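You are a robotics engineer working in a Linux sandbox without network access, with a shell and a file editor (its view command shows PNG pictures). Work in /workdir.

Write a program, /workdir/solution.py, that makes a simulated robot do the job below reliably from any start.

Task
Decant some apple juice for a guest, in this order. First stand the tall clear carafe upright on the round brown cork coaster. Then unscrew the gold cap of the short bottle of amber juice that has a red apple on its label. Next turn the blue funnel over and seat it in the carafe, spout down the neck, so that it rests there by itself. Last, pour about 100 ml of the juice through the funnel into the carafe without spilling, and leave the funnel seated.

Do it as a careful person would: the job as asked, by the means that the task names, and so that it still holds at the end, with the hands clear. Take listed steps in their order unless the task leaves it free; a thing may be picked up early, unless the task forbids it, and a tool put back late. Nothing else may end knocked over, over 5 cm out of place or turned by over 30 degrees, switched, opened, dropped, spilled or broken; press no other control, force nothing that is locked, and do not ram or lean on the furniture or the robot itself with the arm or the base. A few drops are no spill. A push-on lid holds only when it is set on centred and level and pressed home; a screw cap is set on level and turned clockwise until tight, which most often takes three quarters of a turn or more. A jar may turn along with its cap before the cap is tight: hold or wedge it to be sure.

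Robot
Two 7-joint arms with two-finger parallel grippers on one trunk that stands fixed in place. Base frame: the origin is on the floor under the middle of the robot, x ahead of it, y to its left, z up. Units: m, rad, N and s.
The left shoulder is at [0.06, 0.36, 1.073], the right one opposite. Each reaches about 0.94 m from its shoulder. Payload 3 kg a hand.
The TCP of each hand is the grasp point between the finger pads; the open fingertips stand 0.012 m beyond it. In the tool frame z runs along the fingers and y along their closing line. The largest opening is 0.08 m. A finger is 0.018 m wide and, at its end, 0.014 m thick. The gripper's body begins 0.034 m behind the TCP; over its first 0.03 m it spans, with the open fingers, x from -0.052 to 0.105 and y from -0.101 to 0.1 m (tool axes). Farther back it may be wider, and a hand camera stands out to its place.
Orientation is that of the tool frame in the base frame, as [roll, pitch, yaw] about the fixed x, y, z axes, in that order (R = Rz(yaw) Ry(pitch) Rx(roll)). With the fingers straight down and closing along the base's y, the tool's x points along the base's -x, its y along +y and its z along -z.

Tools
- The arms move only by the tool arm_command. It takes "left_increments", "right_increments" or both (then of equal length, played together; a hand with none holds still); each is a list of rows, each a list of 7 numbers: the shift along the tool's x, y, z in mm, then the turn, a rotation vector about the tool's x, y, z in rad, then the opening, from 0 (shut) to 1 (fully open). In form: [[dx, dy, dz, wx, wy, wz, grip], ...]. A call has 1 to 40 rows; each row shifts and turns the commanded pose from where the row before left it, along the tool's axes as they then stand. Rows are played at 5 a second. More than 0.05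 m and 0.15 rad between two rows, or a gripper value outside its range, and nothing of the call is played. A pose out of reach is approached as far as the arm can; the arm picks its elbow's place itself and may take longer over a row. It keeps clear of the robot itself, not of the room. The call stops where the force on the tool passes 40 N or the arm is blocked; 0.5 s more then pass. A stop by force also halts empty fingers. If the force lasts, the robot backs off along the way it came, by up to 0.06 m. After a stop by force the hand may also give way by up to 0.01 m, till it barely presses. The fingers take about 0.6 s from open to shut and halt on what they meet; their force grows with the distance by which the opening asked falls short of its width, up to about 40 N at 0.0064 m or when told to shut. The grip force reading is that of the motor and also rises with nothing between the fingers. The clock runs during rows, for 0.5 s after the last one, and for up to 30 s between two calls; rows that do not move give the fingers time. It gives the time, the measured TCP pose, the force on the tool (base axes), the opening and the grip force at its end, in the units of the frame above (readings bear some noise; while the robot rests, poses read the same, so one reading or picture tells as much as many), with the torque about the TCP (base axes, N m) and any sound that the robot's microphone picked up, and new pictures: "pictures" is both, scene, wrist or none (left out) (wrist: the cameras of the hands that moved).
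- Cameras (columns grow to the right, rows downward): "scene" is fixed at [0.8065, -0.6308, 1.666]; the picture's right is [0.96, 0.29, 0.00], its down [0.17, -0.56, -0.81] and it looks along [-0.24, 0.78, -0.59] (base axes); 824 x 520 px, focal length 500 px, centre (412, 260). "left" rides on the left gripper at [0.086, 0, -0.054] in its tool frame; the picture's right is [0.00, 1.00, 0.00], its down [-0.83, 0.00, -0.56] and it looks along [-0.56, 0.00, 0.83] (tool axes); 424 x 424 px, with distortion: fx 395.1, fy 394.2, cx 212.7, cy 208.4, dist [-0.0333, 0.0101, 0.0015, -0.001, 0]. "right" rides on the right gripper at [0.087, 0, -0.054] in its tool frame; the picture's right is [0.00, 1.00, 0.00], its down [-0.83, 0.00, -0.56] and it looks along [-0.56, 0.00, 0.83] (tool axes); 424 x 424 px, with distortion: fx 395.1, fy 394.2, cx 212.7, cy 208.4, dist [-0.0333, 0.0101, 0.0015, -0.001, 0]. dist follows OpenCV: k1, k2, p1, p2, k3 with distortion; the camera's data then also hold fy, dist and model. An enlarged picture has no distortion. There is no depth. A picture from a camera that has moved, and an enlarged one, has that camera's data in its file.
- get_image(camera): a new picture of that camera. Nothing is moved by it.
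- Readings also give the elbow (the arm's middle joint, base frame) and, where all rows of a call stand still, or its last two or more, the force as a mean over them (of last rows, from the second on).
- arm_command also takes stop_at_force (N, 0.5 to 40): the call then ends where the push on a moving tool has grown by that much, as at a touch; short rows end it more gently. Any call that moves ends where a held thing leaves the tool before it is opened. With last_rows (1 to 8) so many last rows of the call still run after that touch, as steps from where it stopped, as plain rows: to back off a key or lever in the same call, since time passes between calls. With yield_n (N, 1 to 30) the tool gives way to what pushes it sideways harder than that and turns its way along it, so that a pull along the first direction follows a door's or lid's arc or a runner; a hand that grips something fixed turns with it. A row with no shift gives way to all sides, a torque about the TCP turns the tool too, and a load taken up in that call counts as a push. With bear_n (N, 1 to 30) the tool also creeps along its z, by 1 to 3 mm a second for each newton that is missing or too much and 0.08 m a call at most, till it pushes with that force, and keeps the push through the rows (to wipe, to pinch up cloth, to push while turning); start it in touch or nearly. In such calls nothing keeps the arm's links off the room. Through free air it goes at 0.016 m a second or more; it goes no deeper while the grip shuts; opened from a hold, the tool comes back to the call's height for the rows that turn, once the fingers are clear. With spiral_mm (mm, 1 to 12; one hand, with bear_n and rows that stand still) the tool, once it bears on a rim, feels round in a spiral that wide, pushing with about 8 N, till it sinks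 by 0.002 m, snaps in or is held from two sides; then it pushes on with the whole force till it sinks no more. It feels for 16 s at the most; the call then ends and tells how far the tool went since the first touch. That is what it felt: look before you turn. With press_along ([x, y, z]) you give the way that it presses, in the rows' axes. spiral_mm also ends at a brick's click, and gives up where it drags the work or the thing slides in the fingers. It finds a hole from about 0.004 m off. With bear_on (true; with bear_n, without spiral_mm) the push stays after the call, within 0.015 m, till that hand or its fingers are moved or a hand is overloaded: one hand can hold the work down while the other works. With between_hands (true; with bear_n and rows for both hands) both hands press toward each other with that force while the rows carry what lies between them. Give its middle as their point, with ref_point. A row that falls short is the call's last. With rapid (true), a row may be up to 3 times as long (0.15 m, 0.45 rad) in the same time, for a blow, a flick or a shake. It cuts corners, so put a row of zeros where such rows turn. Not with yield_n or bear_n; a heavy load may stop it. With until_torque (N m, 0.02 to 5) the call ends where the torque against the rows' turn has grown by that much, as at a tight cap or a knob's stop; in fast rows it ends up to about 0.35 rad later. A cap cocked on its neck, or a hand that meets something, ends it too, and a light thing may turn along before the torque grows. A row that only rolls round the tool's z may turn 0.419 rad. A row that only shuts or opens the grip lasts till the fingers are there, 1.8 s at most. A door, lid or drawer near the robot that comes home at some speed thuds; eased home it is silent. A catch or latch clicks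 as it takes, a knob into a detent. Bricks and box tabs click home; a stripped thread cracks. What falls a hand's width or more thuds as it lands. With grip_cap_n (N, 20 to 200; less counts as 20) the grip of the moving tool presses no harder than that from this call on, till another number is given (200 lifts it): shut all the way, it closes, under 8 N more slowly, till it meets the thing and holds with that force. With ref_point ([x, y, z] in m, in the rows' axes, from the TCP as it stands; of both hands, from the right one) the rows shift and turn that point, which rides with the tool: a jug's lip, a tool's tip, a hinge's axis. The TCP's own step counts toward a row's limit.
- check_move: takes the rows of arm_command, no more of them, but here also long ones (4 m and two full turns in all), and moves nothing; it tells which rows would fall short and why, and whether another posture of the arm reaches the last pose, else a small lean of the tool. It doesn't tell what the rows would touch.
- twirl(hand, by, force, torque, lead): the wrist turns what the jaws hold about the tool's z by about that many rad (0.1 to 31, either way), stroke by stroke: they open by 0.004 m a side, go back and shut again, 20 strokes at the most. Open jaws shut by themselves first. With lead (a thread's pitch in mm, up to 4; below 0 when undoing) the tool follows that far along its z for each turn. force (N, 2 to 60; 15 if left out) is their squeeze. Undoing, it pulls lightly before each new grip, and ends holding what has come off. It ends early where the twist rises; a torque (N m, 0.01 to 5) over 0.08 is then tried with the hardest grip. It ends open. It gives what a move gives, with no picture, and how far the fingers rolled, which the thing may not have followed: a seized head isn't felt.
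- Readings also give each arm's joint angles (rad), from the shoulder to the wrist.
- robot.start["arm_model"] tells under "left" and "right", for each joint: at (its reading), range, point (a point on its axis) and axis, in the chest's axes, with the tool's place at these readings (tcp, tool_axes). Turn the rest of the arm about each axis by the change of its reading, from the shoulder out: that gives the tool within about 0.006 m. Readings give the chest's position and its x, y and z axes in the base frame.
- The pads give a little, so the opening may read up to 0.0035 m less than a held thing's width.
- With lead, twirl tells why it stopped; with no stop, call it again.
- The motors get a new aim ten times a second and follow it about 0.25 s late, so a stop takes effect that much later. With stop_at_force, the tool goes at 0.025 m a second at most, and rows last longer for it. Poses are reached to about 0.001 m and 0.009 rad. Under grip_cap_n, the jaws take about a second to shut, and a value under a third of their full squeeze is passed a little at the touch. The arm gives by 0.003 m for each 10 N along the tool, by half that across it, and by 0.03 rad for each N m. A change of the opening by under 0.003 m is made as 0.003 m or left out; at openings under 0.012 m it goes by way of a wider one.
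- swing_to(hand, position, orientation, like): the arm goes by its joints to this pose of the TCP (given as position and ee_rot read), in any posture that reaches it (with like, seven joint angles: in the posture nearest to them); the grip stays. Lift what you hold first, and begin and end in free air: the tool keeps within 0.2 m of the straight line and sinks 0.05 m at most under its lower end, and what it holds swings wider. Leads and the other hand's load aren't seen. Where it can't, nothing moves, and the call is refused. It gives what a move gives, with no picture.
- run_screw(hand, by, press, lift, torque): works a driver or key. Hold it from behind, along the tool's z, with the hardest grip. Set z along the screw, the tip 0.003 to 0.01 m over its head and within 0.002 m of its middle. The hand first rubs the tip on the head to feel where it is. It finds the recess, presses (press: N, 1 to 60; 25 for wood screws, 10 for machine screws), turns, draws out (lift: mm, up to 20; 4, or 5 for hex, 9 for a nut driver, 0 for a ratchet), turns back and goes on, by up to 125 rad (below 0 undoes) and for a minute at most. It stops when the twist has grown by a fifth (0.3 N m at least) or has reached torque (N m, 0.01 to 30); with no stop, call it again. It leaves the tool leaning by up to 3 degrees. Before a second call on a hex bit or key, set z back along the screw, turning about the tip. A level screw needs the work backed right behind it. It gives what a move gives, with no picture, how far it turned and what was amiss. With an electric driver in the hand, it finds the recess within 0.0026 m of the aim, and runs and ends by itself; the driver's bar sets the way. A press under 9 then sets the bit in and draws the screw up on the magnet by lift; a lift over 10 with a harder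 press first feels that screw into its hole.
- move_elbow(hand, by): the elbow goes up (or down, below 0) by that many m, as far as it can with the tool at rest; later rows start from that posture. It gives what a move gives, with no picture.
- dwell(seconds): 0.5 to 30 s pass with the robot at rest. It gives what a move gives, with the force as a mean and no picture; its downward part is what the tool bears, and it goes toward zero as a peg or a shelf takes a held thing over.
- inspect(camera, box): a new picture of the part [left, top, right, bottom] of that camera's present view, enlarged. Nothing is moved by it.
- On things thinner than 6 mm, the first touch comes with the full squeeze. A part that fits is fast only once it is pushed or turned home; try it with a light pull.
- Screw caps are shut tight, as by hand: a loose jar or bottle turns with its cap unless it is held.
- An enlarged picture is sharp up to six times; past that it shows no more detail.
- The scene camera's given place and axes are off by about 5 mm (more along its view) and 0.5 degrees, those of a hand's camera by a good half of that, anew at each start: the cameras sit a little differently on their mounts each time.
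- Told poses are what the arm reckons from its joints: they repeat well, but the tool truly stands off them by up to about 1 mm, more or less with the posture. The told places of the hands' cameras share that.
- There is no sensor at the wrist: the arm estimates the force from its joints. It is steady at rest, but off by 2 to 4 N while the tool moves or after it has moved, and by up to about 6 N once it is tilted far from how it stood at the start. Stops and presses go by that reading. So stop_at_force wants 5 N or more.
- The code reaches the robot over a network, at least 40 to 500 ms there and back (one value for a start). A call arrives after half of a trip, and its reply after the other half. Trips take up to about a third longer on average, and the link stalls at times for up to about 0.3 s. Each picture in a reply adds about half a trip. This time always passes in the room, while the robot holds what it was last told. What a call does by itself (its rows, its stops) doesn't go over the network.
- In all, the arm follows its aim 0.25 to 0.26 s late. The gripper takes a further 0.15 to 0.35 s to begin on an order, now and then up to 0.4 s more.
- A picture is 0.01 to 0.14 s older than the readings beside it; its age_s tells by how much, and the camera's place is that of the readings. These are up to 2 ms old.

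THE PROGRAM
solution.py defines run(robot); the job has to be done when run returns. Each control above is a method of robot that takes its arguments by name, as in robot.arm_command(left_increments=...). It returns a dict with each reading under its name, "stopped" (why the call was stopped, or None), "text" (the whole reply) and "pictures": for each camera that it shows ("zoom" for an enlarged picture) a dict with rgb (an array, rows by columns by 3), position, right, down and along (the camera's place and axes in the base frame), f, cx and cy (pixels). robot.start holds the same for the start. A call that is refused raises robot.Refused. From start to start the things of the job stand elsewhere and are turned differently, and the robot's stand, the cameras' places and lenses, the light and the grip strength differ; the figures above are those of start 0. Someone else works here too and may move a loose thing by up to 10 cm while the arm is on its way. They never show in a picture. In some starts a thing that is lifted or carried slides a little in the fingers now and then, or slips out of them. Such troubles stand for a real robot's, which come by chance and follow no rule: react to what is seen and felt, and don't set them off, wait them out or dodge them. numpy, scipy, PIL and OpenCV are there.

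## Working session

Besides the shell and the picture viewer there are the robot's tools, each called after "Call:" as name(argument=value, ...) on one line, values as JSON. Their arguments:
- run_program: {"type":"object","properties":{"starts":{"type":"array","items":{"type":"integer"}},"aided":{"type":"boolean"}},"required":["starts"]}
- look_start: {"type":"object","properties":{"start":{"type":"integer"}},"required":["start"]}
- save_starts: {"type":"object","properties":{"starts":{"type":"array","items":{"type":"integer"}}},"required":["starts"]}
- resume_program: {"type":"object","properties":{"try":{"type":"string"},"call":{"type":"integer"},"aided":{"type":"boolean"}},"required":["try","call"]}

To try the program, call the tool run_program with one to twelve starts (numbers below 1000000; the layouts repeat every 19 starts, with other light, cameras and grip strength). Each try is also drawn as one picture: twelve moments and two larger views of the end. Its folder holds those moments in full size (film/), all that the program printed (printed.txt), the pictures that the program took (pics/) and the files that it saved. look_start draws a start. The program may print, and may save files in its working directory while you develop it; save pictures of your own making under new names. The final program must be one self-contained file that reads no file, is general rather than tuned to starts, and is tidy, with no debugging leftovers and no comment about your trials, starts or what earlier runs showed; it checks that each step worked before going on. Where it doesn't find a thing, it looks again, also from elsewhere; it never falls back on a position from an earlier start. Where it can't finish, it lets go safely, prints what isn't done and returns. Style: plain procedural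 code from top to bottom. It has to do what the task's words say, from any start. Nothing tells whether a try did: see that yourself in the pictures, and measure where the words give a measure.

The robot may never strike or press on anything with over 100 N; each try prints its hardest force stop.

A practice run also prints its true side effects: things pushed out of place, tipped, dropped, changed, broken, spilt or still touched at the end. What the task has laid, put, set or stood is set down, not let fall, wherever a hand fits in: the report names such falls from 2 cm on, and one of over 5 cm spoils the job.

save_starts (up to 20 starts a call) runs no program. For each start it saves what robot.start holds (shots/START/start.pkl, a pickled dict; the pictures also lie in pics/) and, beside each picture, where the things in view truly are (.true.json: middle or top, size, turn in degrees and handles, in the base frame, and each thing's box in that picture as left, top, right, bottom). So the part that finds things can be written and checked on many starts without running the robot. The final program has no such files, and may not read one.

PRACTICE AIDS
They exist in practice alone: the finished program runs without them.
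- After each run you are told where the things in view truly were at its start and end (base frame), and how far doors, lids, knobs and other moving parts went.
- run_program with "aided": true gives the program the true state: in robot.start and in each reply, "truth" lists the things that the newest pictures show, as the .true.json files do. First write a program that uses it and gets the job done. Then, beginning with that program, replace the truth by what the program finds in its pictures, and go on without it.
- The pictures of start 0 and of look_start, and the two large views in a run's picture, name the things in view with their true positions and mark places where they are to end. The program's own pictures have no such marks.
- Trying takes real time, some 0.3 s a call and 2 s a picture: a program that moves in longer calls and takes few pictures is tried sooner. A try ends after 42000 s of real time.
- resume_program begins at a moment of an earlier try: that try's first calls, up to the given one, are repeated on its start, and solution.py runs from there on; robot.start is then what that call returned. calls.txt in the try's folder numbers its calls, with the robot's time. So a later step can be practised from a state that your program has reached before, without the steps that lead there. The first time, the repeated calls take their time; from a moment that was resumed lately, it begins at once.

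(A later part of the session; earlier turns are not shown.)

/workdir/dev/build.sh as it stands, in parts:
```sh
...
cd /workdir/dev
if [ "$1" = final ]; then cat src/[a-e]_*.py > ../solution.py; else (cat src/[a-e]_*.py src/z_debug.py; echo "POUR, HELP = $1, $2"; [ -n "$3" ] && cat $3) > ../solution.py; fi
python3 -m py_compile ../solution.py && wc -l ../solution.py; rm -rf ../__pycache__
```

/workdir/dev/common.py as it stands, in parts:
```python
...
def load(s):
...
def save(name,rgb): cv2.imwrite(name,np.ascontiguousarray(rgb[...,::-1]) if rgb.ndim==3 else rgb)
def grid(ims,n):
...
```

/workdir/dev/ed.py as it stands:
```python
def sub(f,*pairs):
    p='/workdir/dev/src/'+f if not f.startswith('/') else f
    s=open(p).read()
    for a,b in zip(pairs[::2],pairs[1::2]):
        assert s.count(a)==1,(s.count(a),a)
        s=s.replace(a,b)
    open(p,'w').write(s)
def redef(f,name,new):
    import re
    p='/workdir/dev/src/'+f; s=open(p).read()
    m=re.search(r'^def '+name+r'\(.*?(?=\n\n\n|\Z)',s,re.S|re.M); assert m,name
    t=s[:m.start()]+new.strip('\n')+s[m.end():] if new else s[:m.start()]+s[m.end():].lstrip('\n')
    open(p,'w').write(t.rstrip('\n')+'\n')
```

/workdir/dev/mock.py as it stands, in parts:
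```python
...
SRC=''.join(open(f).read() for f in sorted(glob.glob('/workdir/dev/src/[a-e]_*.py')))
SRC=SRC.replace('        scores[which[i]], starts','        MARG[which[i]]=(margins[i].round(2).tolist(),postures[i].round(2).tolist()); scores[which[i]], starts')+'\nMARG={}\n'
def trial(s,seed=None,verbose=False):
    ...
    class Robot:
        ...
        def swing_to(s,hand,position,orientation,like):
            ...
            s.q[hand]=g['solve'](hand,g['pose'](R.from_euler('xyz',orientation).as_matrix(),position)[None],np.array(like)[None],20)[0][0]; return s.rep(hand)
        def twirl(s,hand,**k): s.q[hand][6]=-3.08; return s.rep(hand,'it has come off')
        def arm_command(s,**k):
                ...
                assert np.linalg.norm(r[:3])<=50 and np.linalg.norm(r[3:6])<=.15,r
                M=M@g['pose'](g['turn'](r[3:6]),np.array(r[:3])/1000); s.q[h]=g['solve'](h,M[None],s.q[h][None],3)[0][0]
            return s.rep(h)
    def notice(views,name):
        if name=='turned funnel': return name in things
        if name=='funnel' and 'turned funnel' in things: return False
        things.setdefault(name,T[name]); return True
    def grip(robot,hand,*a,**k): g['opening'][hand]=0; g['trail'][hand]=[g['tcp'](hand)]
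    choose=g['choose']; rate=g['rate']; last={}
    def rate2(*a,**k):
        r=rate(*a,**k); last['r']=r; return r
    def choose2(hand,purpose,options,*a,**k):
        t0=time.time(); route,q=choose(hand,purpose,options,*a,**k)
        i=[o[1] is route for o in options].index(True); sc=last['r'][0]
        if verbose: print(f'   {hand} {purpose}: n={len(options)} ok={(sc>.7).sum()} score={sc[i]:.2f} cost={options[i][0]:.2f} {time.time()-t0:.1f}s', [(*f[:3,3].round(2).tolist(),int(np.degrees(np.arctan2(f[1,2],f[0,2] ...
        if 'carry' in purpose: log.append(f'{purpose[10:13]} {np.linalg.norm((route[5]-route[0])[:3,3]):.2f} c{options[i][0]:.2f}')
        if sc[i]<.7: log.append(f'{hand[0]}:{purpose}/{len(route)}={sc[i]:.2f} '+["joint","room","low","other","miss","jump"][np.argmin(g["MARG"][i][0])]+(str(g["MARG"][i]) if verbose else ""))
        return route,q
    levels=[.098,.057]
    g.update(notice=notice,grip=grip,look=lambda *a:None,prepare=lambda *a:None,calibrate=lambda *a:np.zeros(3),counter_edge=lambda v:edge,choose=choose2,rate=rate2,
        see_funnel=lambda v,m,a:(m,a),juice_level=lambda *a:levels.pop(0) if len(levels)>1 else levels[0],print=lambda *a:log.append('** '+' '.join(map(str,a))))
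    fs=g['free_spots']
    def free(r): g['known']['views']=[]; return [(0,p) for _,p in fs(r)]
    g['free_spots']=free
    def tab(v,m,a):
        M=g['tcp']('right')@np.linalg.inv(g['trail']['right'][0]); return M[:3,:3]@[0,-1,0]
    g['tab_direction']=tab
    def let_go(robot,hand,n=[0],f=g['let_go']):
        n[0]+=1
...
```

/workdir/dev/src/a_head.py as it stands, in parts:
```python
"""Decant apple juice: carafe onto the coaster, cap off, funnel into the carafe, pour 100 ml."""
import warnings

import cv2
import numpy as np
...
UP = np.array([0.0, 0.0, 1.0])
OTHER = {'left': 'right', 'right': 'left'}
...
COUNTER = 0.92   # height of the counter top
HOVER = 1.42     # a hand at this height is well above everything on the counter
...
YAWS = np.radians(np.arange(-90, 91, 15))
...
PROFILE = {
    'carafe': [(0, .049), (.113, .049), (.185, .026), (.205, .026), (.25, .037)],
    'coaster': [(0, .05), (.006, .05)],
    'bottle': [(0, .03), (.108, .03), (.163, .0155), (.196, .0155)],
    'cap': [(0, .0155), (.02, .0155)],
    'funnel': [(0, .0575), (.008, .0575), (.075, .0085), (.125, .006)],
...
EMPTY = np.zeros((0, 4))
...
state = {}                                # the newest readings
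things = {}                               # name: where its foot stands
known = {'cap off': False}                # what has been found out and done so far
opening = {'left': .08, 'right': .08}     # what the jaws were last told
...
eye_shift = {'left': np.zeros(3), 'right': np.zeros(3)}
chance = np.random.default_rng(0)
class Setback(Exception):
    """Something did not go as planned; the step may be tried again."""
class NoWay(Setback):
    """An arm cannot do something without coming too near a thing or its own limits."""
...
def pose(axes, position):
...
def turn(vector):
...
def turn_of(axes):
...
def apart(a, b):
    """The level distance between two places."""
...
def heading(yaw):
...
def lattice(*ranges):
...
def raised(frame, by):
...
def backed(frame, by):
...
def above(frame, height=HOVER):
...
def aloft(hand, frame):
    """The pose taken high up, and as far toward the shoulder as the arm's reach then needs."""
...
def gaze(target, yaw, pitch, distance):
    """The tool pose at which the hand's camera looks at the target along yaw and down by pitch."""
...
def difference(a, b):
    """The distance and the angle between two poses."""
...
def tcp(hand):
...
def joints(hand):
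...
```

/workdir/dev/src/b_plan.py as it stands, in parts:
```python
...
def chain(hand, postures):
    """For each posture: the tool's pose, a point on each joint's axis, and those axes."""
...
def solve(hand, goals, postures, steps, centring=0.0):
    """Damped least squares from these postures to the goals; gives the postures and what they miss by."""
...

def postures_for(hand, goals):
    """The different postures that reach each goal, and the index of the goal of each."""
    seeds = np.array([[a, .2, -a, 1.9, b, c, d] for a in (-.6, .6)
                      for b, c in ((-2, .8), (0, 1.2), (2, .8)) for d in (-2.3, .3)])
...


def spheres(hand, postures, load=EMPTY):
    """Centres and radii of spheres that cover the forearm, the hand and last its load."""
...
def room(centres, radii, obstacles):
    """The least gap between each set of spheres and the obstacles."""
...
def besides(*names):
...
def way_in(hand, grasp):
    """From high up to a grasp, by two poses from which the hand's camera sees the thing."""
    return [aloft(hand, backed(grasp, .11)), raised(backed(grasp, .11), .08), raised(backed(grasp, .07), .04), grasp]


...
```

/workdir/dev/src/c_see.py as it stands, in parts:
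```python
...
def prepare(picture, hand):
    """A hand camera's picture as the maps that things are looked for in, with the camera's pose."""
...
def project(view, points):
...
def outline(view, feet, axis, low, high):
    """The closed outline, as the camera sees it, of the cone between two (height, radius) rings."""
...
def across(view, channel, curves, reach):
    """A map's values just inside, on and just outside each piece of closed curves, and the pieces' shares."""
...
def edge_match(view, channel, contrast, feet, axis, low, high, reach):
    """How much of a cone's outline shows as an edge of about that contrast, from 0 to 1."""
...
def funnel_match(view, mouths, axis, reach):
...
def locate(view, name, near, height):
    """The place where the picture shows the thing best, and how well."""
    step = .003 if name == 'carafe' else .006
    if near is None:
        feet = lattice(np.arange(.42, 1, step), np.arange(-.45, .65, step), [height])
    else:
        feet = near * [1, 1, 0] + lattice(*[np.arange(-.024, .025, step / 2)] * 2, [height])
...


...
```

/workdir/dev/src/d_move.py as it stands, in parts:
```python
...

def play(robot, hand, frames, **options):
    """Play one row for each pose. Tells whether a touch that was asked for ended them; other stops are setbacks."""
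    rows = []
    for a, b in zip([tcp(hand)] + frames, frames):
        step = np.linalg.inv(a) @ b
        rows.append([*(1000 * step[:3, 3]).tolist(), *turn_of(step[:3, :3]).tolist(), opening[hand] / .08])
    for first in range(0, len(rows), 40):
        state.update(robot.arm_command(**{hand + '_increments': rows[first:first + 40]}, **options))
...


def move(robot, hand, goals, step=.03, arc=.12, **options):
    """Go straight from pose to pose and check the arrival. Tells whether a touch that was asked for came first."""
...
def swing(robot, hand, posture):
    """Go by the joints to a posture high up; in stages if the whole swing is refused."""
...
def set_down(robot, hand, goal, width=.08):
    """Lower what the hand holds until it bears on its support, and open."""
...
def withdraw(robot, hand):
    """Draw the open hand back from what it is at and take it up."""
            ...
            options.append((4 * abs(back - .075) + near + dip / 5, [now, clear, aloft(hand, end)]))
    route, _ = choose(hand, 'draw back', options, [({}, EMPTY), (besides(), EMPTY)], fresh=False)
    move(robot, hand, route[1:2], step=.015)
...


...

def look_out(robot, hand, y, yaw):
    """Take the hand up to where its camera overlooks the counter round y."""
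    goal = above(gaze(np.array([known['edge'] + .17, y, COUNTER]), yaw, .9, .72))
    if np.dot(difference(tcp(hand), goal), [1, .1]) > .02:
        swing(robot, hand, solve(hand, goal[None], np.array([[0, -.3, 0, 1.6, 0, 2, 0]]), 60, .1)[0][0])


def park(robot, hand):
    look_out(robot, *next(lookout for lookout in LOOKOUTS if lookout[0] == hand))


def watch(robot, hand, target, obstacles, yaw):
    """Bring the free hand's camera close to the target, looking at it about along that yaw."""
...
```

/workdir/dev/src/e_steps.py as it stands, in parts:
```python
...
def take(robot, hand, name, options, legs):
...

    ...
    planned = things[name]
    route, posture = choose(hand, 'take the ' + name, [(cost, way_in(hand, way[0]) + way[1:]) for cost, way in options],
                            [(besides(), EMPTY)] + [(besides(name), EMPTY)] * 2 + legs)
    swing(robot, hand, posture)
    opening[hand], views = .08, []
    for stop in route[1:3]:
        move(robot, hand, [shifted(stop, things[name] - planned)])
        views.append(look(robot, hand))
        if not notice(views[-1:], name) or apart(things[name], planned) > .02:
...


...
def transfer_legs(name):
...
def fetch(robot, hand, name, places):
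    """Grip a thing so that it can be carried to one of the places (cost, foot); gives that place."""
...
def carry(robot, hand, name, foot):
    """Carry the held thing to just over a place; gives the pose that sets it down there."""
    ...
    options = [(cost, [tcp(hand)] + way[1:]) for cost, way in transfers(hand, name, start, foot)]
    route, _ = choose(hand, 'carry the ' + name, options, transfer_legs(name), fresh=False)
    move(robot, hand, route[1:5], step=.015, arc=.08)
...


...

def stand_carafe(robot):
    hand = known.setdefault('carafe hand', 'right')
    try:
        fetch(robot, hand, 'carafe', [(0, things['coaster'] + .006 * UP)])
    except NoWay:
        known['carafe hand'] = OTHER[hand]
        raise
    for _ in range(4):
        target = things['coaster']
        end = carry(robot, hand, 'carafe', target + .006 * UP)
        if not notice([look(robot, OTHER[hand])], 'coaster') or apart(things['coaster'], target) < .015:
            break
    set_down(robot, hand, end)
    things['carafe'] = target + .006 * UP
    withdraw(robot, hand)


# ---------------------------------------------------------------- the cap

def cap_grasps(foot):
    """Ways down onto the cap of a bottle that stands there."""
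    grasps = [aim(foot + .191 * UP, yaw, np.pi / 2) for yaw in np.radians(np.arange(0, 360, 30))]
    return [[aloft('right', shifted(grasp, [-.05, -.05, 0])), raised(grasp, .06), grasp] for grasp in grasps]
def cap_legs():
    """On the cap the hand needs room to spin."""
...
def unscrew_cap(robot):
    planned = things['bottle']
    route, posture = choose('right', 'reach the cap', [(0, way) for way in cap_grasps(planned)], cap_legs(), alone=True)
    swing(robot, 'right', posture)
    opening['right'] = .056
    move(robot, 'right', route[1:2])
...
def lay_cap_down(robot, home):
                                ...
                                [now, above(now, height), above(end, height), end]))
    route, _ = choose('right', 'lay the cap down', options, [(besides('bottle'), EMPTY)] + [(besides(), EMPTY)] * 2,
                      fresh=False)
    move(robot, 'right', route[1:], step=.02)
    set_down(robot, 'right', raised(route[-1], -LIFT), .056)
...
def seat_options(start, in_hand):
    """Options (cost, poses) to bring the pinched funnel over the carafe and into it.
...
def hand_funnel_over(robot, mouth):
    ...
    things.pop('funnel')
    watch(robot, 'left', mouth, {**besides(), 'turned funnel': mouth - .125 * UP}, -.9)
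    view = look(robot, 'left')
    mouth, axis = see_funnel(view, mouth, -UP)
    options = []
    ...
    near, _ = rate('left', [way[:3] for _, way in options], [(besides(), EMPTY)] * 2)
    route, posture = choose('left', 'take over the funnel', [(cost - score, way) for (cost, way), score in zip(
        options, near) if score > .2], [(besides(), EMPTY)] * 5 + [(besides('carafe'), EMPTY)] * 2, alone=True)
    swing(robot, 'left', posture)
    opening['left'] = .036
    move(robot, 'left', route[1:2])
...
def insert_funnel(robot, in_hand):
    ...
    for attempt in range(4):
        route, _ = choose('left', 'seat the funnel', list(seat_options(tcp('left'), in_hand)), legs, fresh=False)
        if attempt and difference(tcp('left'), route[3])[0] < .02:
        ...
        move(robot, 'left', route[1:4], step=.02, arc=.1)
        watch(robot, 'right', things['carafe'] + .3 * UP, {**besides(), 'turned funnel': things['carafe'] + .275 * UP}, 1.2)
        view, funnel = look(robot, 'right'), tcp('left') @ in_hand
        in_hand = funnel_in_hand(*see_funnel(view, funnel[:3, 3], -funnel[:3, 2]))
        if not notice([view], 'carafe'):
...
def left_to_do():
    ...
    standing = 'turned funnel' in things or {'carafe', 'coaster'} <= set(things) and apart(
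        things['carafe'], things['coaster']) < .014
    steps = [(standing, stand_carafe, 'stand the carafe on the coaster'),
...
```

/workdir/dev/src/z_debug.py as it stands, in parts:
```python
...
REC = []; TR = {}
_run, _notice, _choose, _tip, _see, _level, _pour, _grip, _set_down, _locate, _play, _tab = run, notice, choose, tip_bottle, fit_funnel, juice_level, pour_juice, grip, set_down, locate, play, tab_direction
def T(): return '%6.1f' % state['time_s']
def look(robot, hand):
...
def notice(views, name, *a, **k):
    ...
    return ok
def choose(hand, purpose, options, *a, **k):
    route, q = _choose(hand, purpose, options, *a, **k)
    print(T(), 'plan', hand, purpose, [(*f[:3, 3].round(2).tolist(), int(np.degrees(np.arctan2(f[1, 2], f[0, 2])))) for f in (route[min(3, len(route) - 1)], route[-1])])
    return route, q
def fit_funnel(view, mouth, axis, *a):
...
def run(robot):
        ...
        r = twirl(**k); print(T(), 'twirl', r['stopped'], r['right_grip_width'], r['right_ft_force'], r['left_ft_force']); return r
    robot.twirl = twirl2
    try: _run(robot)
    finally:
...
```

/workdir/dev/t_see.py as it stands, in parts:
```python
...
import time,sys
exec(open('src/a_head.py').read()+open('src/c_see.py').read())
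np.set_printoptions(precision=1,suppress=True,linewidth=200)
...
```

```bash
cd /workdir/dev; cat > rec.py <<'E'
import glob,pickle,sys
from common import *
exec(''.join(open(f).read() for f in sorted(glob.glob('/workdir/dev/src/[a-e]_*.py'))))
np.set_printoptions(precision=3,suppress=True,linewidth=200)
NAMES = {'carafe': 'carafe', 'coaster': 'coaster', 'bottle': 'apple juice bottle', 'funnel': 'funnel', 'turned funnel': 'funnel'}
def recs(n): return pickle.load(open(glob.glob(f'/workdir/runs/{int(n):03d}_*/rec.pkl')[0],'rb'))
def setup(r):
    state.update(r['state']); eye_shift[r['hand']]=r['shift']; known['cap off']=r['cap_off']; things.clear(); things.update(r['things'])
    v=prepare(r['pic'],r['hand']); p=r['pic']
    v['rgb']=cv2.undistort(p['rgb'],np.array([[p['f'],0,p['cx']],[0,p['fy'],p['cy']],[0,0,1]]),p['dist'])
    return v
def tfoot(r,name):
    t=r['truth'][NAMES[name]]; p=np.array([*t['centre'][:2],t['foot_top_z'][0]])
    if name=='funnel': p-=.01*heading(np.radians(t['yaw']))
    return p
def draw(v,curves,k=2,img=None):
    big=cv2.resize(v['rgb'] if img is None else img,None,fx=k,fy=k,interpolation=cv2.INTER_CUBIC)
    for c in curves:
        for u in project(v,np.reshape(c,(-1,3))):
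            if np.abs(u).max()<1e4: cv2.circle(big,tuple(np.int32((u+.5)*k)),1,(255,0,255),-1)
    return big
def ring(foot,z,r,n=49): return foot+z*UP+r*heading(np.linspace(0,2*np.pi,n))
E
python3 - <<'E'
from rec import *
R=recs(12); ims=[]
for i in (29,30,31,32,24,25):
    r=R[i]; v=setup(r); f=tfoot(r,'bottle')[None]
    ims.append(draw(v,[outline(v,f,UP,(.169,.0155),(.174 if r['cap_off'] else .196,.0155)),outline(v,f,UP,(.003,.029),(.08,.029)),ring(tfoot(r,'carafe'),.249,.036),outline(v,tfoot(r,'coaster')[None],UP,*PROFILE['coaster']),outline(v,tfoot(r,'funnel')[None],UP,(.003, .0585), (.075, .0095)),outline(v,tfoot(r,'funnel')[None],UP,(.075, .0085), (.125, .006))]))
save('m.png',cv2.resize(grid(ims,3),None,fx=.75,fy=.75,interpolation=cv2.INTER_AREA))
E
```

```text
(no output)
```

View /workdir/dev/m.png

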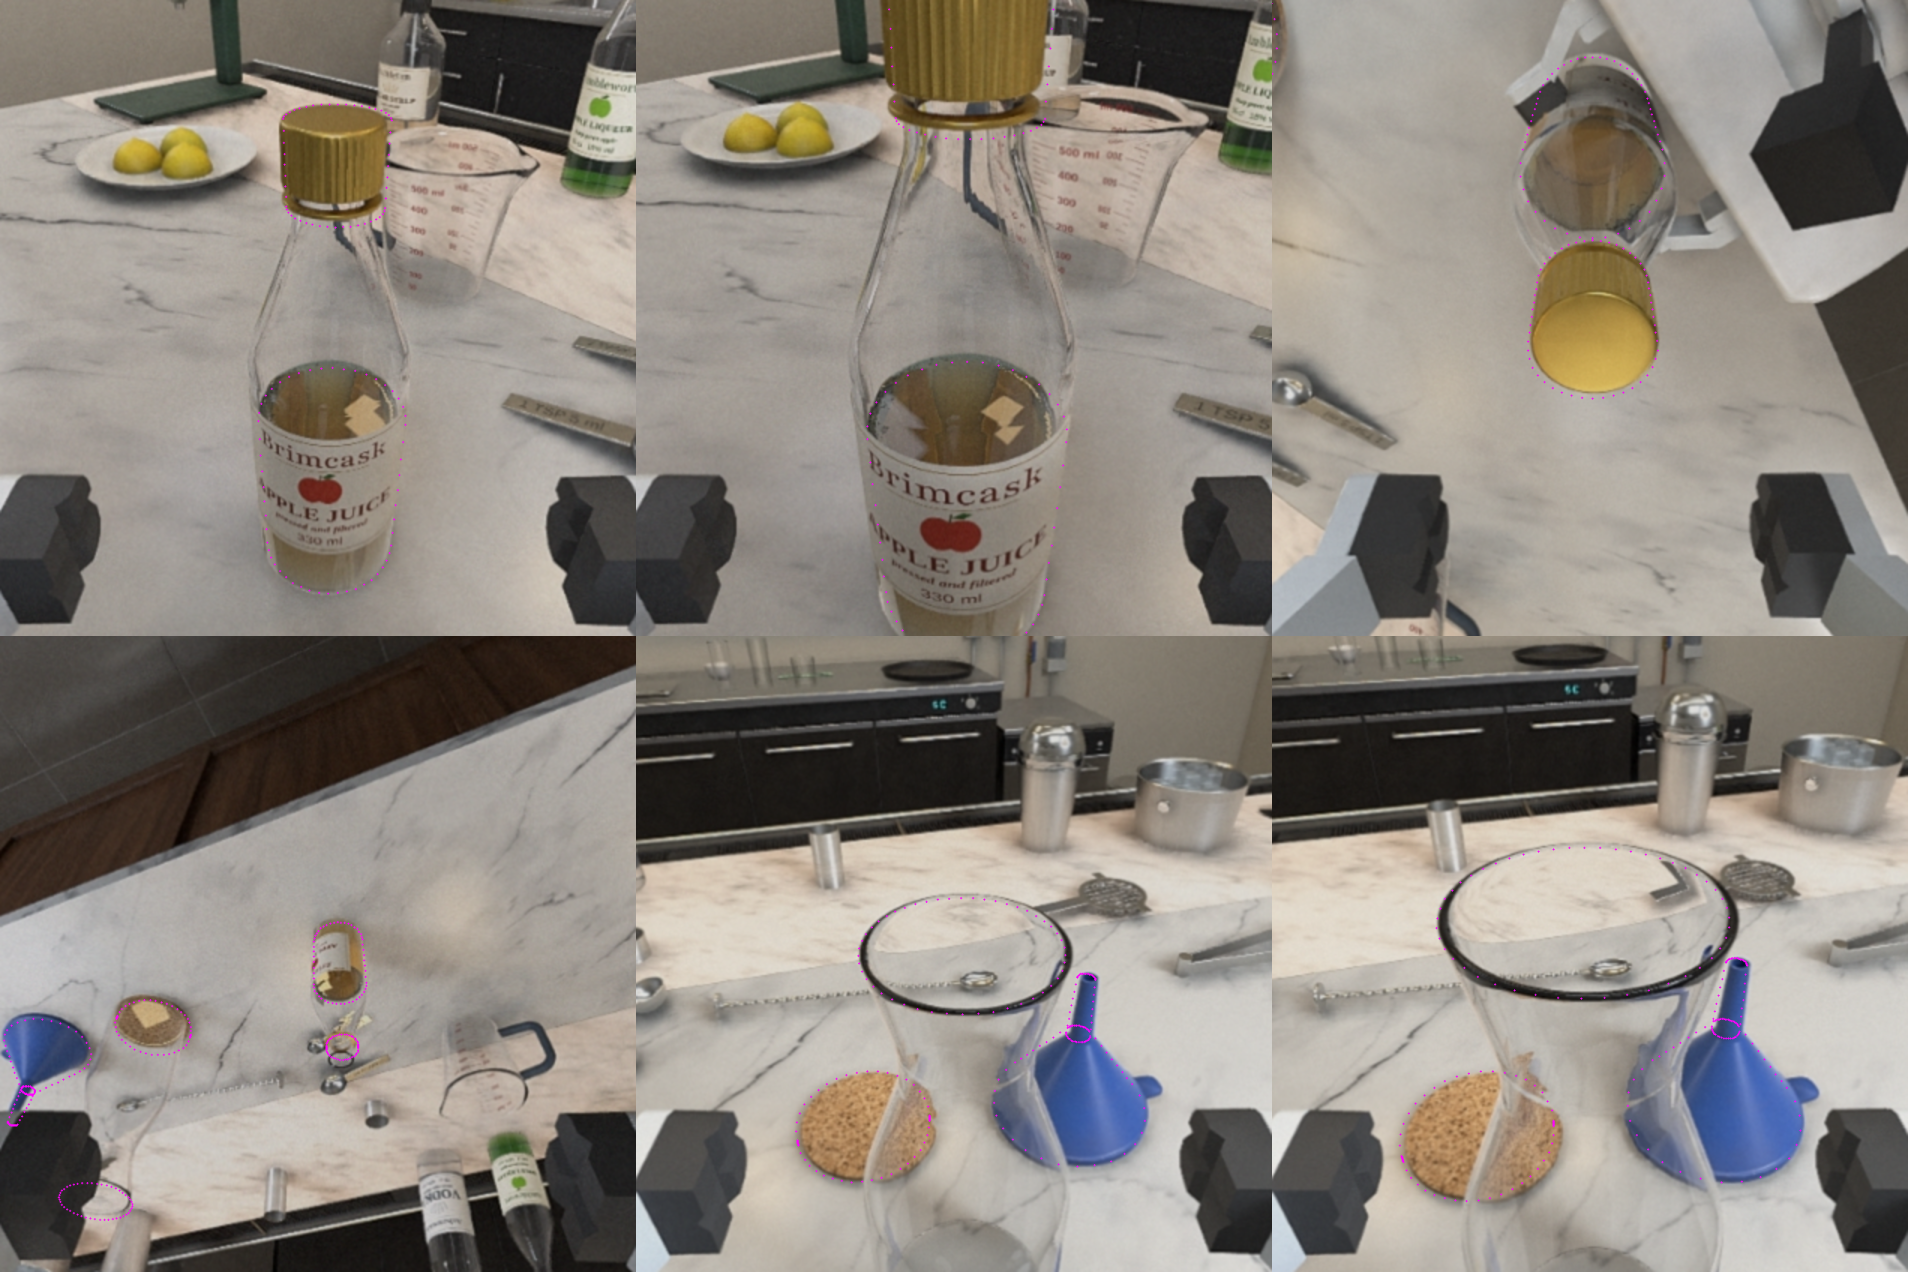

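```bash
cd /workdir/dev && python3 - <<'E'
from ed import *
redef('b_plan.py','postures_for','''def lead_ins(hand, goals):
    """Ways high up from the present posture to each of the postures that reach a goal, and each way's goal."""
    seeds = np.array([[0, 0, 0, 1.9, forearm, wrist, roll]
                      for forearm, wrist in ((-2, .8), (0, 1.2), (2, .8)) for roll in (-2.3, .3)])
    found, miss = solve(hand, np.repeat(goals, len(seeds), 0), np.tile(seeds, (len(goals), 1)), 50, .3)
    found = found.reshape(len(goals), -1, 7)
    repeated = np.triu(np.abs(found[:, :, None] - found[:, None]).max(3) < .5, 1).any(1)
    which, seed = np.nonzero((miss.reshape(len(goals), -1) < .002) & ~repeated)
    stages = np.linspace(joints(hand), found[which, seed], 7, axis=1)
    ways = chain(hand, stages.reshape(-1, 7))[0].reshape(-1, 7, 4, 4)
    ways[..., 2, 3] = np.maximum(ways[..., 2, 3], HOVER)
    ways[:, 0], ways[:, -1] = tcp(hand), goals[which]
    return ways, which''')
redef('b_plan.py','rate','''def follow(hand, routes, postures, legs, alone):
    """Play routes of poses on the arm's model. Gives the end postures and the least margins: 1 is ample, 0 none.

    legs gives the obstacles and the load for each stretch; alone leaves the other arm out."""
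    low, high = np.transpose(state['arm_model'][hand]['range'])
    low = np.maximum(low, [-9, -9, -9, .5, -9, .1, -9])   # the elbow stays bent, the hand off the forearm
    (other,), other_radii = spheres(OTHER[hand], joints(OTHER[hand])[None])
    postures, margins = postures.copy(), np.full((len(routes), 6), 1.5)
    for leg, (obstacles, load) in enumerate(legs if len(routes) else []):
        a, b = routes[:, leg], routes[:, leg + 1]
        shift, twist = (b - a)[:, :3, 3], turn_of(a[:, :3, :3].swapaxes(1, 2) @ b[:, :3, :3])
        count = 1 + int(max(np.linalg.norm(shift, axis=1).max() / .03, np.linalg.norm(twist, axis=1).max() / .15))
        for share in np.arange(1, count + 1) / count:
            live = margins.min(1) > 0
            if not live.any():
                return postures, margins
            goals = a[live]
            goals[:, :3, 3] += share * shift[live]
            goals[:, :3, :3] = goals[:, :3, :3] @ turn(share * twist[live])
            reached, miss = solve(hand, goals, postures[live], 2)
            centres, radii = spheres(hand, reached, load)
            squares = (centres ** 2).sum(2)[..., None] + (other ** 2).sum(1) - 2 * centres @ other.T
            margins[live] = np.minimum(margins[live], np.column_stack([
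                np.minimum(reached - low, high - reached).min(1) / .3,
                room(centres, radii, obstacles) / .03,
                ((centres[..., 2] - radii)[:, :len(radii) - len(load)].min(1) - COUNTER) / .02,
                (np.sqrt(np.abs(squares)) - other_radii - radii[:, None] + alone).min((1, 2)) / .04,
                2 - miss / .002, (.55 - np.abs(reached - postures[live]).max(1)) / .25]))
            postures[live] = reached
    return postures, margins


def rate(hand, routes, legs, alone=False):
    """A score for each route (about 1 is good, 0 impossible) and the poses that lead to its beginning."""
    routes, now = np.array(routes), joints(hand)
    beginnings, index = np.unique(routes[:, 0].round(6), axis=0, return_inverse=True)
    if np.allclose(beginnings, tcp(hand), atol=1e-4):
        leads, goal = beginnings[:1, None], np.zeros(1)
    else:
        leads, goal = lead_ins(hand, beginnings)
    arrived, early = follow(hand, leads, np.tile(now, (len(leads), 1)), [(besides(), EMPTY)] * (leads.shape[1] - 1), False)
    which, lead = np.nonzero((index.reshape(-1, 1) == goal) & (early.min(1) > 0))
    margins = np.minimum(early[lead], follow(hand, routes[which], arrived[lead], legs, alone)[1])
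    total = np.minimum(margins.min(1), 1) * (1 + .1 * margins.mean(1) - .01 * np.abs(arrived[lead] - now).sum(1))
    scores, ways = np.zeros(len(routes)), [[] for _ in routes]
    for i in np.argsort(total):
        scores[which[i]], ways[which[i]] = total[i], list(leads[lead[i], 1:])
    return scores, ways''')
redef('b_plan.py','choose','')
sub('b_plan.py',"raised(backed(grasp, .07), .04)","raised(backed(grasp, .07), .055)")
redef('d_move.py','swing','''def set_out(robot, hand, purpose, options, legs, alone=False):
    """Pick the best of the options (cost, route) that the arm can follow, go to its beginning and give the route."""
    if options:
        costs, routes = zip(*options)
        scores, leads = rate(hand, routes, legs, alone)
        worth = np.where(scores > .1, scores - costs + chance.uniform(0, .02, len(routes)), -np.inf)
        for _ in range(min(12, np.isfinite(worth).sum())):
            best = worth.argmax()
            route = routes[best]
            reply = robot.check_move(**{hand + '_increments': rows_for(hand, leads[best] + route[1:])})
            if 'every row is in reach' in reply['text']:
                move(robot, hand, leads[best], step=.04, arc=.14)
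                return route
            worth -= .3 * np.mean(np.abs(np.array(routes) - route).max((2, 3)) < .01, 1)
            worth[best] = -np.inf
    raise NoWay(f'the {hand} arm finds no clear way to {purpose}')''')
sub('d_move.py','''def play(robot, hand, frames, **options):
    """Play one row for each pose. Tells whether a touch that was asked for ended them; other stops are setbacks."""
    rows = []
    for a, b in zip([tcp(hand)] + frames, frames):
        step = np.linalg.inv(a) @ b
        rows.append([*(1000 * step[:3, 3]).tolist(), *turn_of(step[:3, :3]).tolist(), opening[hand] / .08])
''','''def rows_for(hand, frames):
    steps = [np.linalg.inv(a) @ b for a, b in zip([tcp(hand)] + frames, frames)]
    return [[*(1000 * step[:3, 3]).tolist(), *turn_of(step[:3, :3]).tolist(), opening[hand] / .08] for step in steps]


def play(robot, hand, frames, **options):
    """Play one row for each pose. Tells whether a touch that was asked for ended them; other stops are setbacks."""
    rows = rows_for(hand, frames)
''')
redef('d_move.py','look_out','''def look_out(robot, hand, y, yaw):
    """Take the hand to where its camera overlooks the counter round y."""
    goal = above(gaze(np.array([known['edge'] + .17, y, COUNTER]), yaw, .9, .72))
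    if np.dot(difference(tcp(hand), goal), [1, .1]) > .02:
        set_out(robot, hand, 'look over the counter', [(0, [goal])], [])''')
redef('d_move.py','watch','''def watch(robot, hand, target, obstacles, yaw, pitch):
    """Bring the free hand's camera close to the target, looking about along that yaw and pitch; gives the picture."""
    places = [(.3 * abs(turned) + .5 * abs(dipped) + distance, gaze(target, yaw + turned, pitch + dipped, distance))
              for turned in YAWS[2:-2] for dipped in (-.2, 0, .2) for distance in (.3, .36, .42)]
    options = [(cost, [aloft(hand, place), place]) for cost, place in places]
    move(robot, hand, set_out(robot, hand, 'get a view', options, [(obstacles, EMPTY)])[1:])
    return look(robot, hand)''')
sub('d_move.py',"route, _ = choose(hand, 'draw back', options, [({}, EMPTY), (besides(), EMPTY)], fresh=False)","route = set_out(robot, hand, 'draw back', options, [({}, EMPTY), (besides(), EMPTY)])")
sub('e_steps.py',"""    route, posture = choose(hand, 'take the ' + name, [(cost, way_in(hand, way[0]) + way[1:]) for cost, way in options],
                            [(besides(), EMPTY)] + [(besides(name), EMPTY)] * 2 + legs)
    swing(robot, hand, posture)
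    opening[hand], views = .08, []
""","""    opening[hand], views = .08, []
    route = set_out(robot, hand, 'take the ' + name, [(cost, way_in(hand, way[0]) + way[1:]) for cost, way in options],
                    [(besides(), EMPTY)] + [(besides(name), EMPTY)] * 2 + legs)
""",
"route, _ = choose(hand, 'carry the ' + name, options, transfer_legs(name), fresh=False)","route = set_out(robot, hand, 'carry the ' + name, options, transfer_legs(name))",
"""    route, posture = choose('right', 'reach the cap', [(0, way) for way in cap_grasps(planned)], cap_legs(), alone=True)
    swing(robot, 'right', posture)
""","""    route = set_out(robot, 'right', 'reach the cap', [(0, way) for way in cap_grasps(planned)], cap_legs(), alone=True)
""",
"""    route, _ = choose('right', 'lay the cap down', options, [(besides('bottle'), EMPTY)] + [(besides(), EMPTY)] * 2,
                      fresh=False)
""","""    route = set_out(robot, 'right', 'lay the cap down', options, [(besides('bottle'), EMPTY)] + [(besides(), EMPTY)] * 2)
""",
"""    watch(robot, 'left', mouth, {**besides(), 'turned funnel': mouth - .125 * UP}, -.9)
    view = look(robot, 'left')
""","""    view = watch(robot, 'left', mouth, {**besides(), 'turned funnel': mouth - .125 * UP}, -.9, .75)
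""",
"""    route, posture = choose('left', 'take over the funnel', [(cost - score, way) for (cost, way), score in zip(
        options, near) if score > .2], [(besides(), EMPTY)] * 5 + [(besides('carafe'), EMPTY)] * 2, alone=True)
    swing(robot, 'left', posture)
""","""    options = [(cost - score, way) for (cost, way), score in zip(options, near) if score > .2]
    route = set_out(robot, 'left', 'take over the funnel', options,
                    [(besides(), EMPTY)] * 5 + [(besides('carafe'), EMPTY)] * 2, alone=True)
""",
"route, _ = choose('left', 'seat the funnel', list(seat_options(tcp('left'), in_hand)), legs, fresh=False)","route = set_out(robot, 'left', 'seat the funnel', list(seat_options(tcp('left'), in_hand)), legs)",
"""        watch(robot, 'right', things['carafe'] + .3 * UP, {**besides(), 'turned funnel': things['carafe'] + .275 * UP}, 1.2)
        view, funnel = look(robot, 'right'), tcp('left') @ in_hand
""","""        obstacles = {**besides(), 'turned funnel': things['carafe'] + .275 * UP}
        view, funnel = watch(robot, 'right', things['carafe'] + .3 * UP, obstacles, 1.2, .7), tcp('left') @ in_hand
""")
redef('e_steps.py','stand_carafe','''def stand_carafe(robot):
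    """One hand looks at the coaster from close by and brings the carafe; the other watches whether it has moved."""
    hand = known.setdefault('carafe hand', 'right')
    try:
        notice([look(robot, OTHER[hand])], 'coaster')
        from_afar = things['coaster']
        if not notice([watch(robot, hand, from_afar, besides(), .5 if hand == 'right' else -.5, 1.2)], 'coaster'):
            raise Setback('the coaster is no longer where it was seen')
        target = things['coaster']
        bias = (target - from_afar) * (apart(target, from_afar) < .015)
        fetch(robot, hand, 'carafe', [(0, target + .006 * UP)])
        for _ in range(4):
            end = carry(robot, hand, 'carafe', target + .006 * UP)
            if not notice([look(robot, OTHER[hand])], 'coaster') or apart(things['coaster'] + bias, target) < .012:
                break
            target = things['coaster'] + bias
    except NoWay:
        known['carafe hand'] = OTHER[hand]
        raise
    set_down(robot, hand, end)
    things['carafe'] = target + .006 * UP
    withdraw(robot, hand)''')
sub('e_steps.py',"things['coaster']) < .014","things['coaster']) < .02")
redef('c_see.py','match','''def ring_match(view, channel, contrast, feet, height, radius, reach):
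    """How much of a level ring shows as a line of about that contrast, from 0 to 1."""
    rings = feet[:, None] + height * UP + radius * heading(np.linspace(0, 2 * np.pi, 49))
    inside, line, outside, share = across(view, channel, rings, reach)
    return np.nansum(share * np.tanh(np.maximum(line - np.maximum(inside, outside), 0) / contrast), 1)


def match(view, name, feet, reach):
    """How well the picture shows the thing standing at each of these places, from 0 to 1."""
    if name == 'coaster':
        return edge_match(view, 'amber', .35, feet, UP, *PROFILE[name], reach)
    if name == 'funnel':
        return funnel_match(view, feet, UP, reach)
    if name == 'turned funnel':
        return edge_match(view, 'blue', .5, feet, UP, (.05, .0095), (.122, .0585), max(reach, .004))
    if name == 'carafe':   # of the clear glass, the rim shows as a dark line and the foot as a grey disc
        foot = edge_match(view, 'dark', .1, feet, UP, (0, .046), (.008, .046), .008)
        return ring_match(view, 'dark', .25, feet, .249, .036, .0035) * (.7 + .3 * foot)
    if known['cap off']:   # the cap leaves a gold collar on the bottle's neck
        gold = ring_match(view, 'warm', .25, feet, .171, .0142, .003)
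    else:
        gold = edge_match(view, 'warm', .5, feet, UP, (.1705, .015), (.1955, .015), reach)
    juice = edge_match(view, 'amber', .2, feet, UP, (.003, .029), (.075, .029), .008)
    return gold * np.minimum(1, .3 + 3 * juice)''')
sub('c_see.py',"step = .003 if name == 'carafe' else .006","step = .003 if name in ('carafe', 'bottle') else .006",
"""        feet = lattice(np.arange(.42, 1, step), np.arange(-.45, .65, step), [height])
""","""        feet = lattice(known['edge'] + np.arange(0, .42, step), np.arange(-.45, .65, step), [height])
""")
s=open('mock.py').read()
s=s.replace("SRC=SRC.replace('        scores[which[i]], starts','        MARG[which[i]]=(margins[i].round(2).tolist(),postures[i].round(2).tolist()); scores[which[i]], starts')","SRC=SRC.replace('        scores[which[i]], ways','        MARG[which[i]]=(margins[i].round(2).tolist(),arrived[lead[i]].round(2).tolist()); scores[which[i]], ways')")
s=s.replace("choose=g['choose']","choose=g['set_out']").replace("def choose2(hand,","def choose2(robot,hand,").replace("route,q=choose(hand,","route=choose(robot,hand,").replace("return route,q","return route").replace("choose=choose2","set_out=choose2")
s=s.replace("        def twirl(","        def check_move(s,**k): return {'text':'every row is in reach'}\n        def twirl(")
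s=s.replace("if 'carry' in purpose:","if 'look over' in purpose and np.abs(robot.q[hand][[2,4]]).max()>.6: log.append(f'park {robot.q[hand].round(1)}')\n        if 'carry' in purpose:")
open('mock.py','w').write(s)
sub('z_debug.py',"run, notice, choose,","run, notice, set_out,","""def choose(hand, purpose, options, *a, **k):
    route, q = _choose(hand, purpose, options, *a, **k)
""","""def set_out(robot, hand, purpose, options, *a, **k):
    route = _choose(robot, hand, purpose, options, *a, **k)
""","route[-1])])\n    return route, q","route[-1])], joints(hand).round(1))\n    return route",
"    robot.twirl = twirl2\n","""    robot.twirl = twirl2; check = robot.check_move
    def check2(**k):
        r = check(**k)
        if 'every row is in' not in r['text']: print(T(), 'CHECK', r['text'][:250].replace('\\n', ' / '))
        return r
    robot.check_move = check2
""")
E
export OMP_NUM_THREADS=1 OPENBLAS_NUM_THREADS=1; (timeout 570 python3 mock.py "range(0,10)" > o1.txt 2>&1 & timeout 570 python3 mock.py "range(10,19)" > o2.txt 2>&1; wait); cat o1.txt o2.txt
```

```text
0 None 2s ** Setback: the right arm finds no clear way to take the carafe | ** Setback: the left arm finds no clear way to take the carafe | ** While letting go: the left arm finds no clear way to draw back | ** Setback: the right arm finds no clear way to take the carafe | FAILED
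1 None 2s ** Setback: the right arm finds no clear way to take the carafe | ** Setback: the left arm finds no clear way to take the carafe | ** Setback: the right arm finds no clear way to take the carafe | FAILED
2 None 2s ** Setback: the right arm finds no clear way to take the carafe | r:draw back/3=0.63 joint | ** Setback: the left arm finds no clear way to get a view | ** Setback: the right arm finds no clear way to take the carafe | FAILED
3 None 2s ** Setback: the right arm finds no clear way to take the carafe | ** Setback: the left arm finds no clear way to take the carafe | ** Setback: the right arm finds no clear way to take the carafe | FAILED
4 None 26s r:take the carafe/11=0.24 joint | car 0.22 c0.04 | r:carry the carafe/8=0.26 joint | bot 0.49 c0.19
5 None 2s ** Setback: the right arm finds no clear way to take the carafe | ** Setback: the left arm finds no clear way to take the carafe | ** Setback: the right arm finds no clear way to take the carafe | FAILED
6 None 2s ** Setback: the right arm finds no clear way to get a view | ** Setback: the left arm finds no clear way to take the carafe | l:draw back/3=0.19 joint | ** Setback: the right arm finds no clear way to get a view | FAILED
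7 None 2s ** Setback: the right arm finds no clear way to take the carafe | ** Setback: the left arm finds no clear way to take the carafe | ** While letting go: the left arm finds no clear way to draw back | ** Setback: the right arm finds no clear way to take the carafe | FAILED
8 None 25s car 0.18 c0.04 | bot 0.17 c0.10 | r:look over the counter/1=0.58 joint
9 None 24s car 0.15 c0.04 | bot 0.18 c0.05
10 None 31s ** Setback: the right arm finds no clear way to get a view | car 0.32 c0.06 | l:take the bottle/11=0.67 room | bot 0.45 c0.63 | ** Setback: the right arm fell short of where it was sent | ** Setback: the right arm fell short of where it was sent | FAILED
11 None 3s ** Setback: the right arm finds no clear way to take the carafe | ** Setback: the left arm finds no clear way to take the carafe | ** Setback: the right arm finds no clear way to take the carafe | FAILED
12 None 2s ** Setback: the right arm finds no clear way to take the carafe | ** Setback: the left arm finds no clear way to take the carafe | ** Setback: the right arm finds no clear way to take the carafe | FAILED
13 None 2s ** Setback: the right arm finds no clear way to take the carafe | ** While letting go: the right arm finds no clear way to draw back | ** While letting go: the right arm fell short of where it was sent | ** Setback: the right arm finds no clear way to look over the counter | ** While letting go: the right arm finds no clear way to draw back | r:look over the counter/1=0.32 joint | ** Setback: the left arm finds no clear way to take the carafe | FAILED
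14 None 20s car 0.17 c0.04 | bot 0.12 c0.05 | ** Setback: the right arm fell short of where it was sent | ** While letting go: the right arm finds no clear way to draw back | ** While letting go: the right arm fell short of where it was sent | ** Setback: the right arm finds no clear way to look over the counter | ** Setback: the right arm finds no clear way to look over the counter | FAILED
15 None 2s ** Setback: the right arm finds no clear way to take the carafe | ** Setback: the left arm finds no clear way to take the carafe | ** While letting go: the left arm finds no clear way to draw back | ** While letting go: the left arm fell short of where it was sent | ** Setback: the left arm finds no clear way to look over the counter | FAILED
16 None 2s ** Setback: the right arm finds no clear way to take the carafe | ** Setback: the left arm finds no clear way to take the carafe | ** While letting go: the left arm finds no clear way to draw back | ** Setback: the right arm finds no clear way to take the carafe | FAILED
17 None 2s ** Setback: the right arm finds no clear way to get a view | ** Setback: the left arm finds no clear way to take the carafe | ** Setback: the right arm finds no clear way to get a view | FAILED
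18 None 41s car 0.16 c0.04 | bot 0.21 c0.06 | ** Setback: the right arm fell short of where it was sent | ** Setback: the right arm fell short of where it was sent | ** Setback: the right arm fell short of where it was sent | FAILED
```

```bash
cd /workdir/dev && python3 - <<'E'
from ed import *
redef('d_move.py','look_out','''def look_out(robot, hand, y, yaw):
    """Take the hand to where its camera overlooks the counter round y, with the arm in its plain posture."""
    goal = above(gaze(np.array([known['edge'] + .17, y, COUNTER]), yaw, .9, .72))
    if tcp(hand)[2, 3] < HOVER - .02:
        withdraw(robot, hand)
    if np.dot(difference(tcp(hand), goal), [1, .1]) > .02:
        try:
            state.update(robot.swing_to(hand=hand, position=goal[:3, 3].tolist(), like=[0, -.4, 0, 1.6, 0, 2, 0],
                                        orientation=Rotation.from_matrix(goal[:3, :3]).as_euler('xyz').tolist()))
        except robot.Refused:
            set_out(robot, hand, 'look over the counter', [(0, [goal])], [])''')
sub('d_move.py',"for dipped in (-.2, 0, .2)","for dipped in (-.4, -.2, 0, .2)")
sub('a_head.py',"import warnings\n\n","")
sub('e_steps.py',"        fetch(robot, hand, 'carafe'","        park(robot, hand)\n        fetch(robot, hand, 'carafe'")
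sub('b_plan.py',"    ways[..., 2, 3] = np.maximum(ways[..., 2, 3], HOVER)\n","    ways[..., 2, 3] = np.maximum(ways[..., 2, 3], min(tcp(hand)[2, 3], HOVER) - .03)\n")
sub('/workdir/dev/mock.py',"t0=time.time(); route=choose(","last['p']=purpose; t0=time.time(); route=choose(","'** '+' '.join(map(str,a))","'** '+' '.join(map(str,a))+' after '+last['p']+str([g['joints'](h).round(1) for h in ('left','right')])")
E
export OMP_NUM_THREADS=1 OPENBLAS_NUM_THREADS=1; (timeout 570 python3 mock.py "range(0,10)" > o1.txt 2>&1 & timeout 570 python3 mock.py "range(10,19)" > o2.txt 2>&1; wait); cat o1.txt o2.txt | cut -c1-420
```

```text
0 None 39s car 0.14 c0.04 | bot 0.53 c0.59 | ** Setback: the right arm fell short of where it was sent after take the funnel[array([ 0.1, -0.4, -0.1,  1.5,  0. ,  2. , -0.4]), array([-0.8, -0.7,  0.8,  2.8, -2.7,  1.4, -2. ])] | ** While letting go: the right arm fell short of where it was sent after take the funnel[array([ 0.1, -0.4, -0.1,  1.5,  0. ,  2. , -0.4]), array([-2.1, -1.7,  1.2,  0.9, -2.7, -0.5,  1.5])] 
1 None 25s r:take the carafe/11=0.26 room | car 0.21 c0.27 | r:carry the carafe/8=0.28 room | bot 0.09 c0.04 | r:draw back/3=0.65 joint
2 None 23s r:draw back/3=0.62 joint | car 0.19 c0.04 | bot 0.28 c0.04
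3 None 41s car 0.18 c0.04 | bot 0.55 c0.56 | ** Setback: the right arm fell short of where it was sent after take the funnel[array([ 0.1, -0.5, -0.1,  1.6, -0. ,  2. , -0.4]), array([ 0.6, -0.1, -0.2,  2.2, -2.9,  1. ,  2.1])] | ** Setback: the right arm fell short of where it was sent after take the funnel[array([ 0.1, -0.5, -0.1,  1.6, -0. ,  2. , -0.4]), array([-0.1, -0. ,  0.4,  2.2, -2.9,  1.2, -2.2])] | ** Setb
4 None 26s car 0.21 c0.04 | bot 0.49 c0.19
5 None 23s car 0.14 c0.04 | bot 0.42 c0.64
6 None 33s ** Setback: the right arm finds no clear way to draw back after draw back[array([ 0.1, -0.4, -0.1,  1.5,  0. ,  2. , -0.4]), array([ 0.3,  0.7,  0. ,  0.8,  0.1,  1.6, -1. ])] | ** While letting go: the right arm finds no clear way to draw back after draw back[array([ 0.1, -0.4, -0.1,  1.5,  0. ,  2. , -0.4]), array([ 0.3,  0.7,  0. ,  0.8,  0.1,  1.6, -1. ])] | l:draw back/3=0.19 joint | car 0.20 c0.04 | 
7 None 42s car 0.19 c0.04 | bot 0.43 c0.04 | ** Setback: the right arm fell short of where it was sent after take the funnel[array([ 0.1, -0.5, -0.1,  1.6, -0. ,  2. , -0.4]), array([-0.1, -0. ,  0.5,  2.2, -2.9,  1.2, -2.2])] | ** Setback: the right arm fell short of where it was sent after take the funnel[array([ 0.1, -0.5, -0.1,  1.6, -0. ,  2. , -0.4]), array([ 0.6, -0.1, -0.2,  2.2, -2.9,  1. ,  2.1])] | ** Setb
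8 None 28s car 0.18 c0.04 | bot 0.21 c0.59 | ** Setback: the left arm fell short of where it was sent after carry the bottle[array([ 0.3, -0.1,  0.6,  2.4,  2.9,  1.4, -0.9]), array([ 0.2, -0.4,  0.1,  1.6,  0.1,  2. , -0.3])] | bot 0.21 c0.59 | ** Setback: the left arm fell short of where it was sent after carry the bottle[array([ 0.3, -0.1,  0.6,  2.4,  2.9,  1.4, -0.9]), array([ 0.2, -0.4,  0.1,  1.6,  0.1,  2. , 
9 None 24s car 0.15 c0.04 | bot 0.18 c0.05 | ** Setback: the right arm finds no clear way to draw back after draw back[array([ 0.1, -0.5, -0.1,  1.6, -0. ,  2. , -0.4]), array([ 0.3,  0.3,  0. ,  0.8,  0.1,  1.8, -0.6])] | ** While letting go: the right arm finds no clear way to draw back after draw back[array([ 0.1, -0.5, -0.1,  1.6, -0. ,  2. , -0.4]), array([ 0.3,  0.3,  0. ,  0.8,  0.1,  1.8, -0.6])] | ** While l
10 None 44s car 0.32 c0.06 | l:take the bottle/11=0.67 room | bot 0.45 c0.63 | ** Setback: the right arm fell short of where it was sent after take the funnel[array([ 0.1, -0.5, -0.1,  1.6, -0. ,  2. , -0.4]), array([-0.1, -0. ,  0.5,  2.2, -2.9,  1.2, -2.2])] | ** Setback: the right arm fell short of where it was sent after take the funnel[array([ 0.1, -0.5, -0.1,  1.6, -0. ,  2. , -0.4]), array([-0.1, -0. ,  0.5,  
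11 None 24s car 0.20 c0.04 | bot 0.47 c0.63 | ** Setback: the right arm finds no clear way to draw back after draw back[array([ 0.1, -0.5, -0.1,  1.6, -0. ,  2. , -0.4]), array([ 0.4,  0.4,  0.2,  0.8,  0.1,  1.8, -0.6])] | ** While letting go: the right arm finds no clear way to draw back after draw back[array([ 0.1, -0.5, -0.1,  1.6, -0. ,  2. , -0.4]), array([ 0.4,  0.4,  0.2,  0.8,  0.1,  1.8, -0.6])]
12 None 19s car 0.20 c0.08
13 None 18s ** Setback: the right arm finds no clear way to draw back after draw back[array([ 0.1, -0.7, -0. ,  1.7, -0. ,  2. , -0.4]), array([ 0.2,  0.5,  0.2,  1. , -0.1,  1.8, -0.1])] | ** While letting go: the right arm finds no clear way to draw back after draw back[array([ 0.1, -0.7, -0. ,  1.7, -0. ,  2. , -0.4]), array([ 0.2,  0.5,  0.2,  1. , -0.1,  1.8, -0.1])] | car 0.17 c0.09 | bot 0.13 c0.61 | ** Setbac
14 None 26s car 0.17 c0.04 | bot 0.12 c0.05
15 None 25s car 0.18 c0.04 | bot 0.37 c0.05
16 None 24s car 0.19 c0.04 | bot 0.38 c0.29
17 None 40s car 0.22 c0.11 | bot 0.34 c0.10 | ** Setback: the right arm fell short of where it was sent after take the funnel[array([ 0.1, -0.4, -0.1,  1.5,  0. ,  2. , -0.4]), array([-0. , -0.3,  0. ,  2.7, -2.8,  1.5, -2.2])] | ** While letting go: the right arm fell short of where it was sent after take the funnel[array([ 0.1, -0.4, -0.1,  1.5,  0. ,  2. , -0.4]), array([-2.7, -1.7, -0.2,  0.8, -1.5, -0.6,  1.3])]
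18 None 41s car 0.16 c0.04 | bot 0.21 c0.06 | ** Setback: the right arm fell short of where it was sent after take the funnel[array([ 0.1, -0.7, -0. ,  1.7, -0. ,  2. , -0.4]), array([-0.1,  0. ,  0.4,  2.1, -2.9,  0.9,  2.1])] | ** Setback: the right arm fell short of where it was sent after take the funnel[array([ 0.1, -0.7, -0. ,  1.7, -0. ,  2. , -0.4]), array([ 0.1, -0. ,  0.2,  2.2, -2.9,  1.1, -2.3])] | ** Set
```

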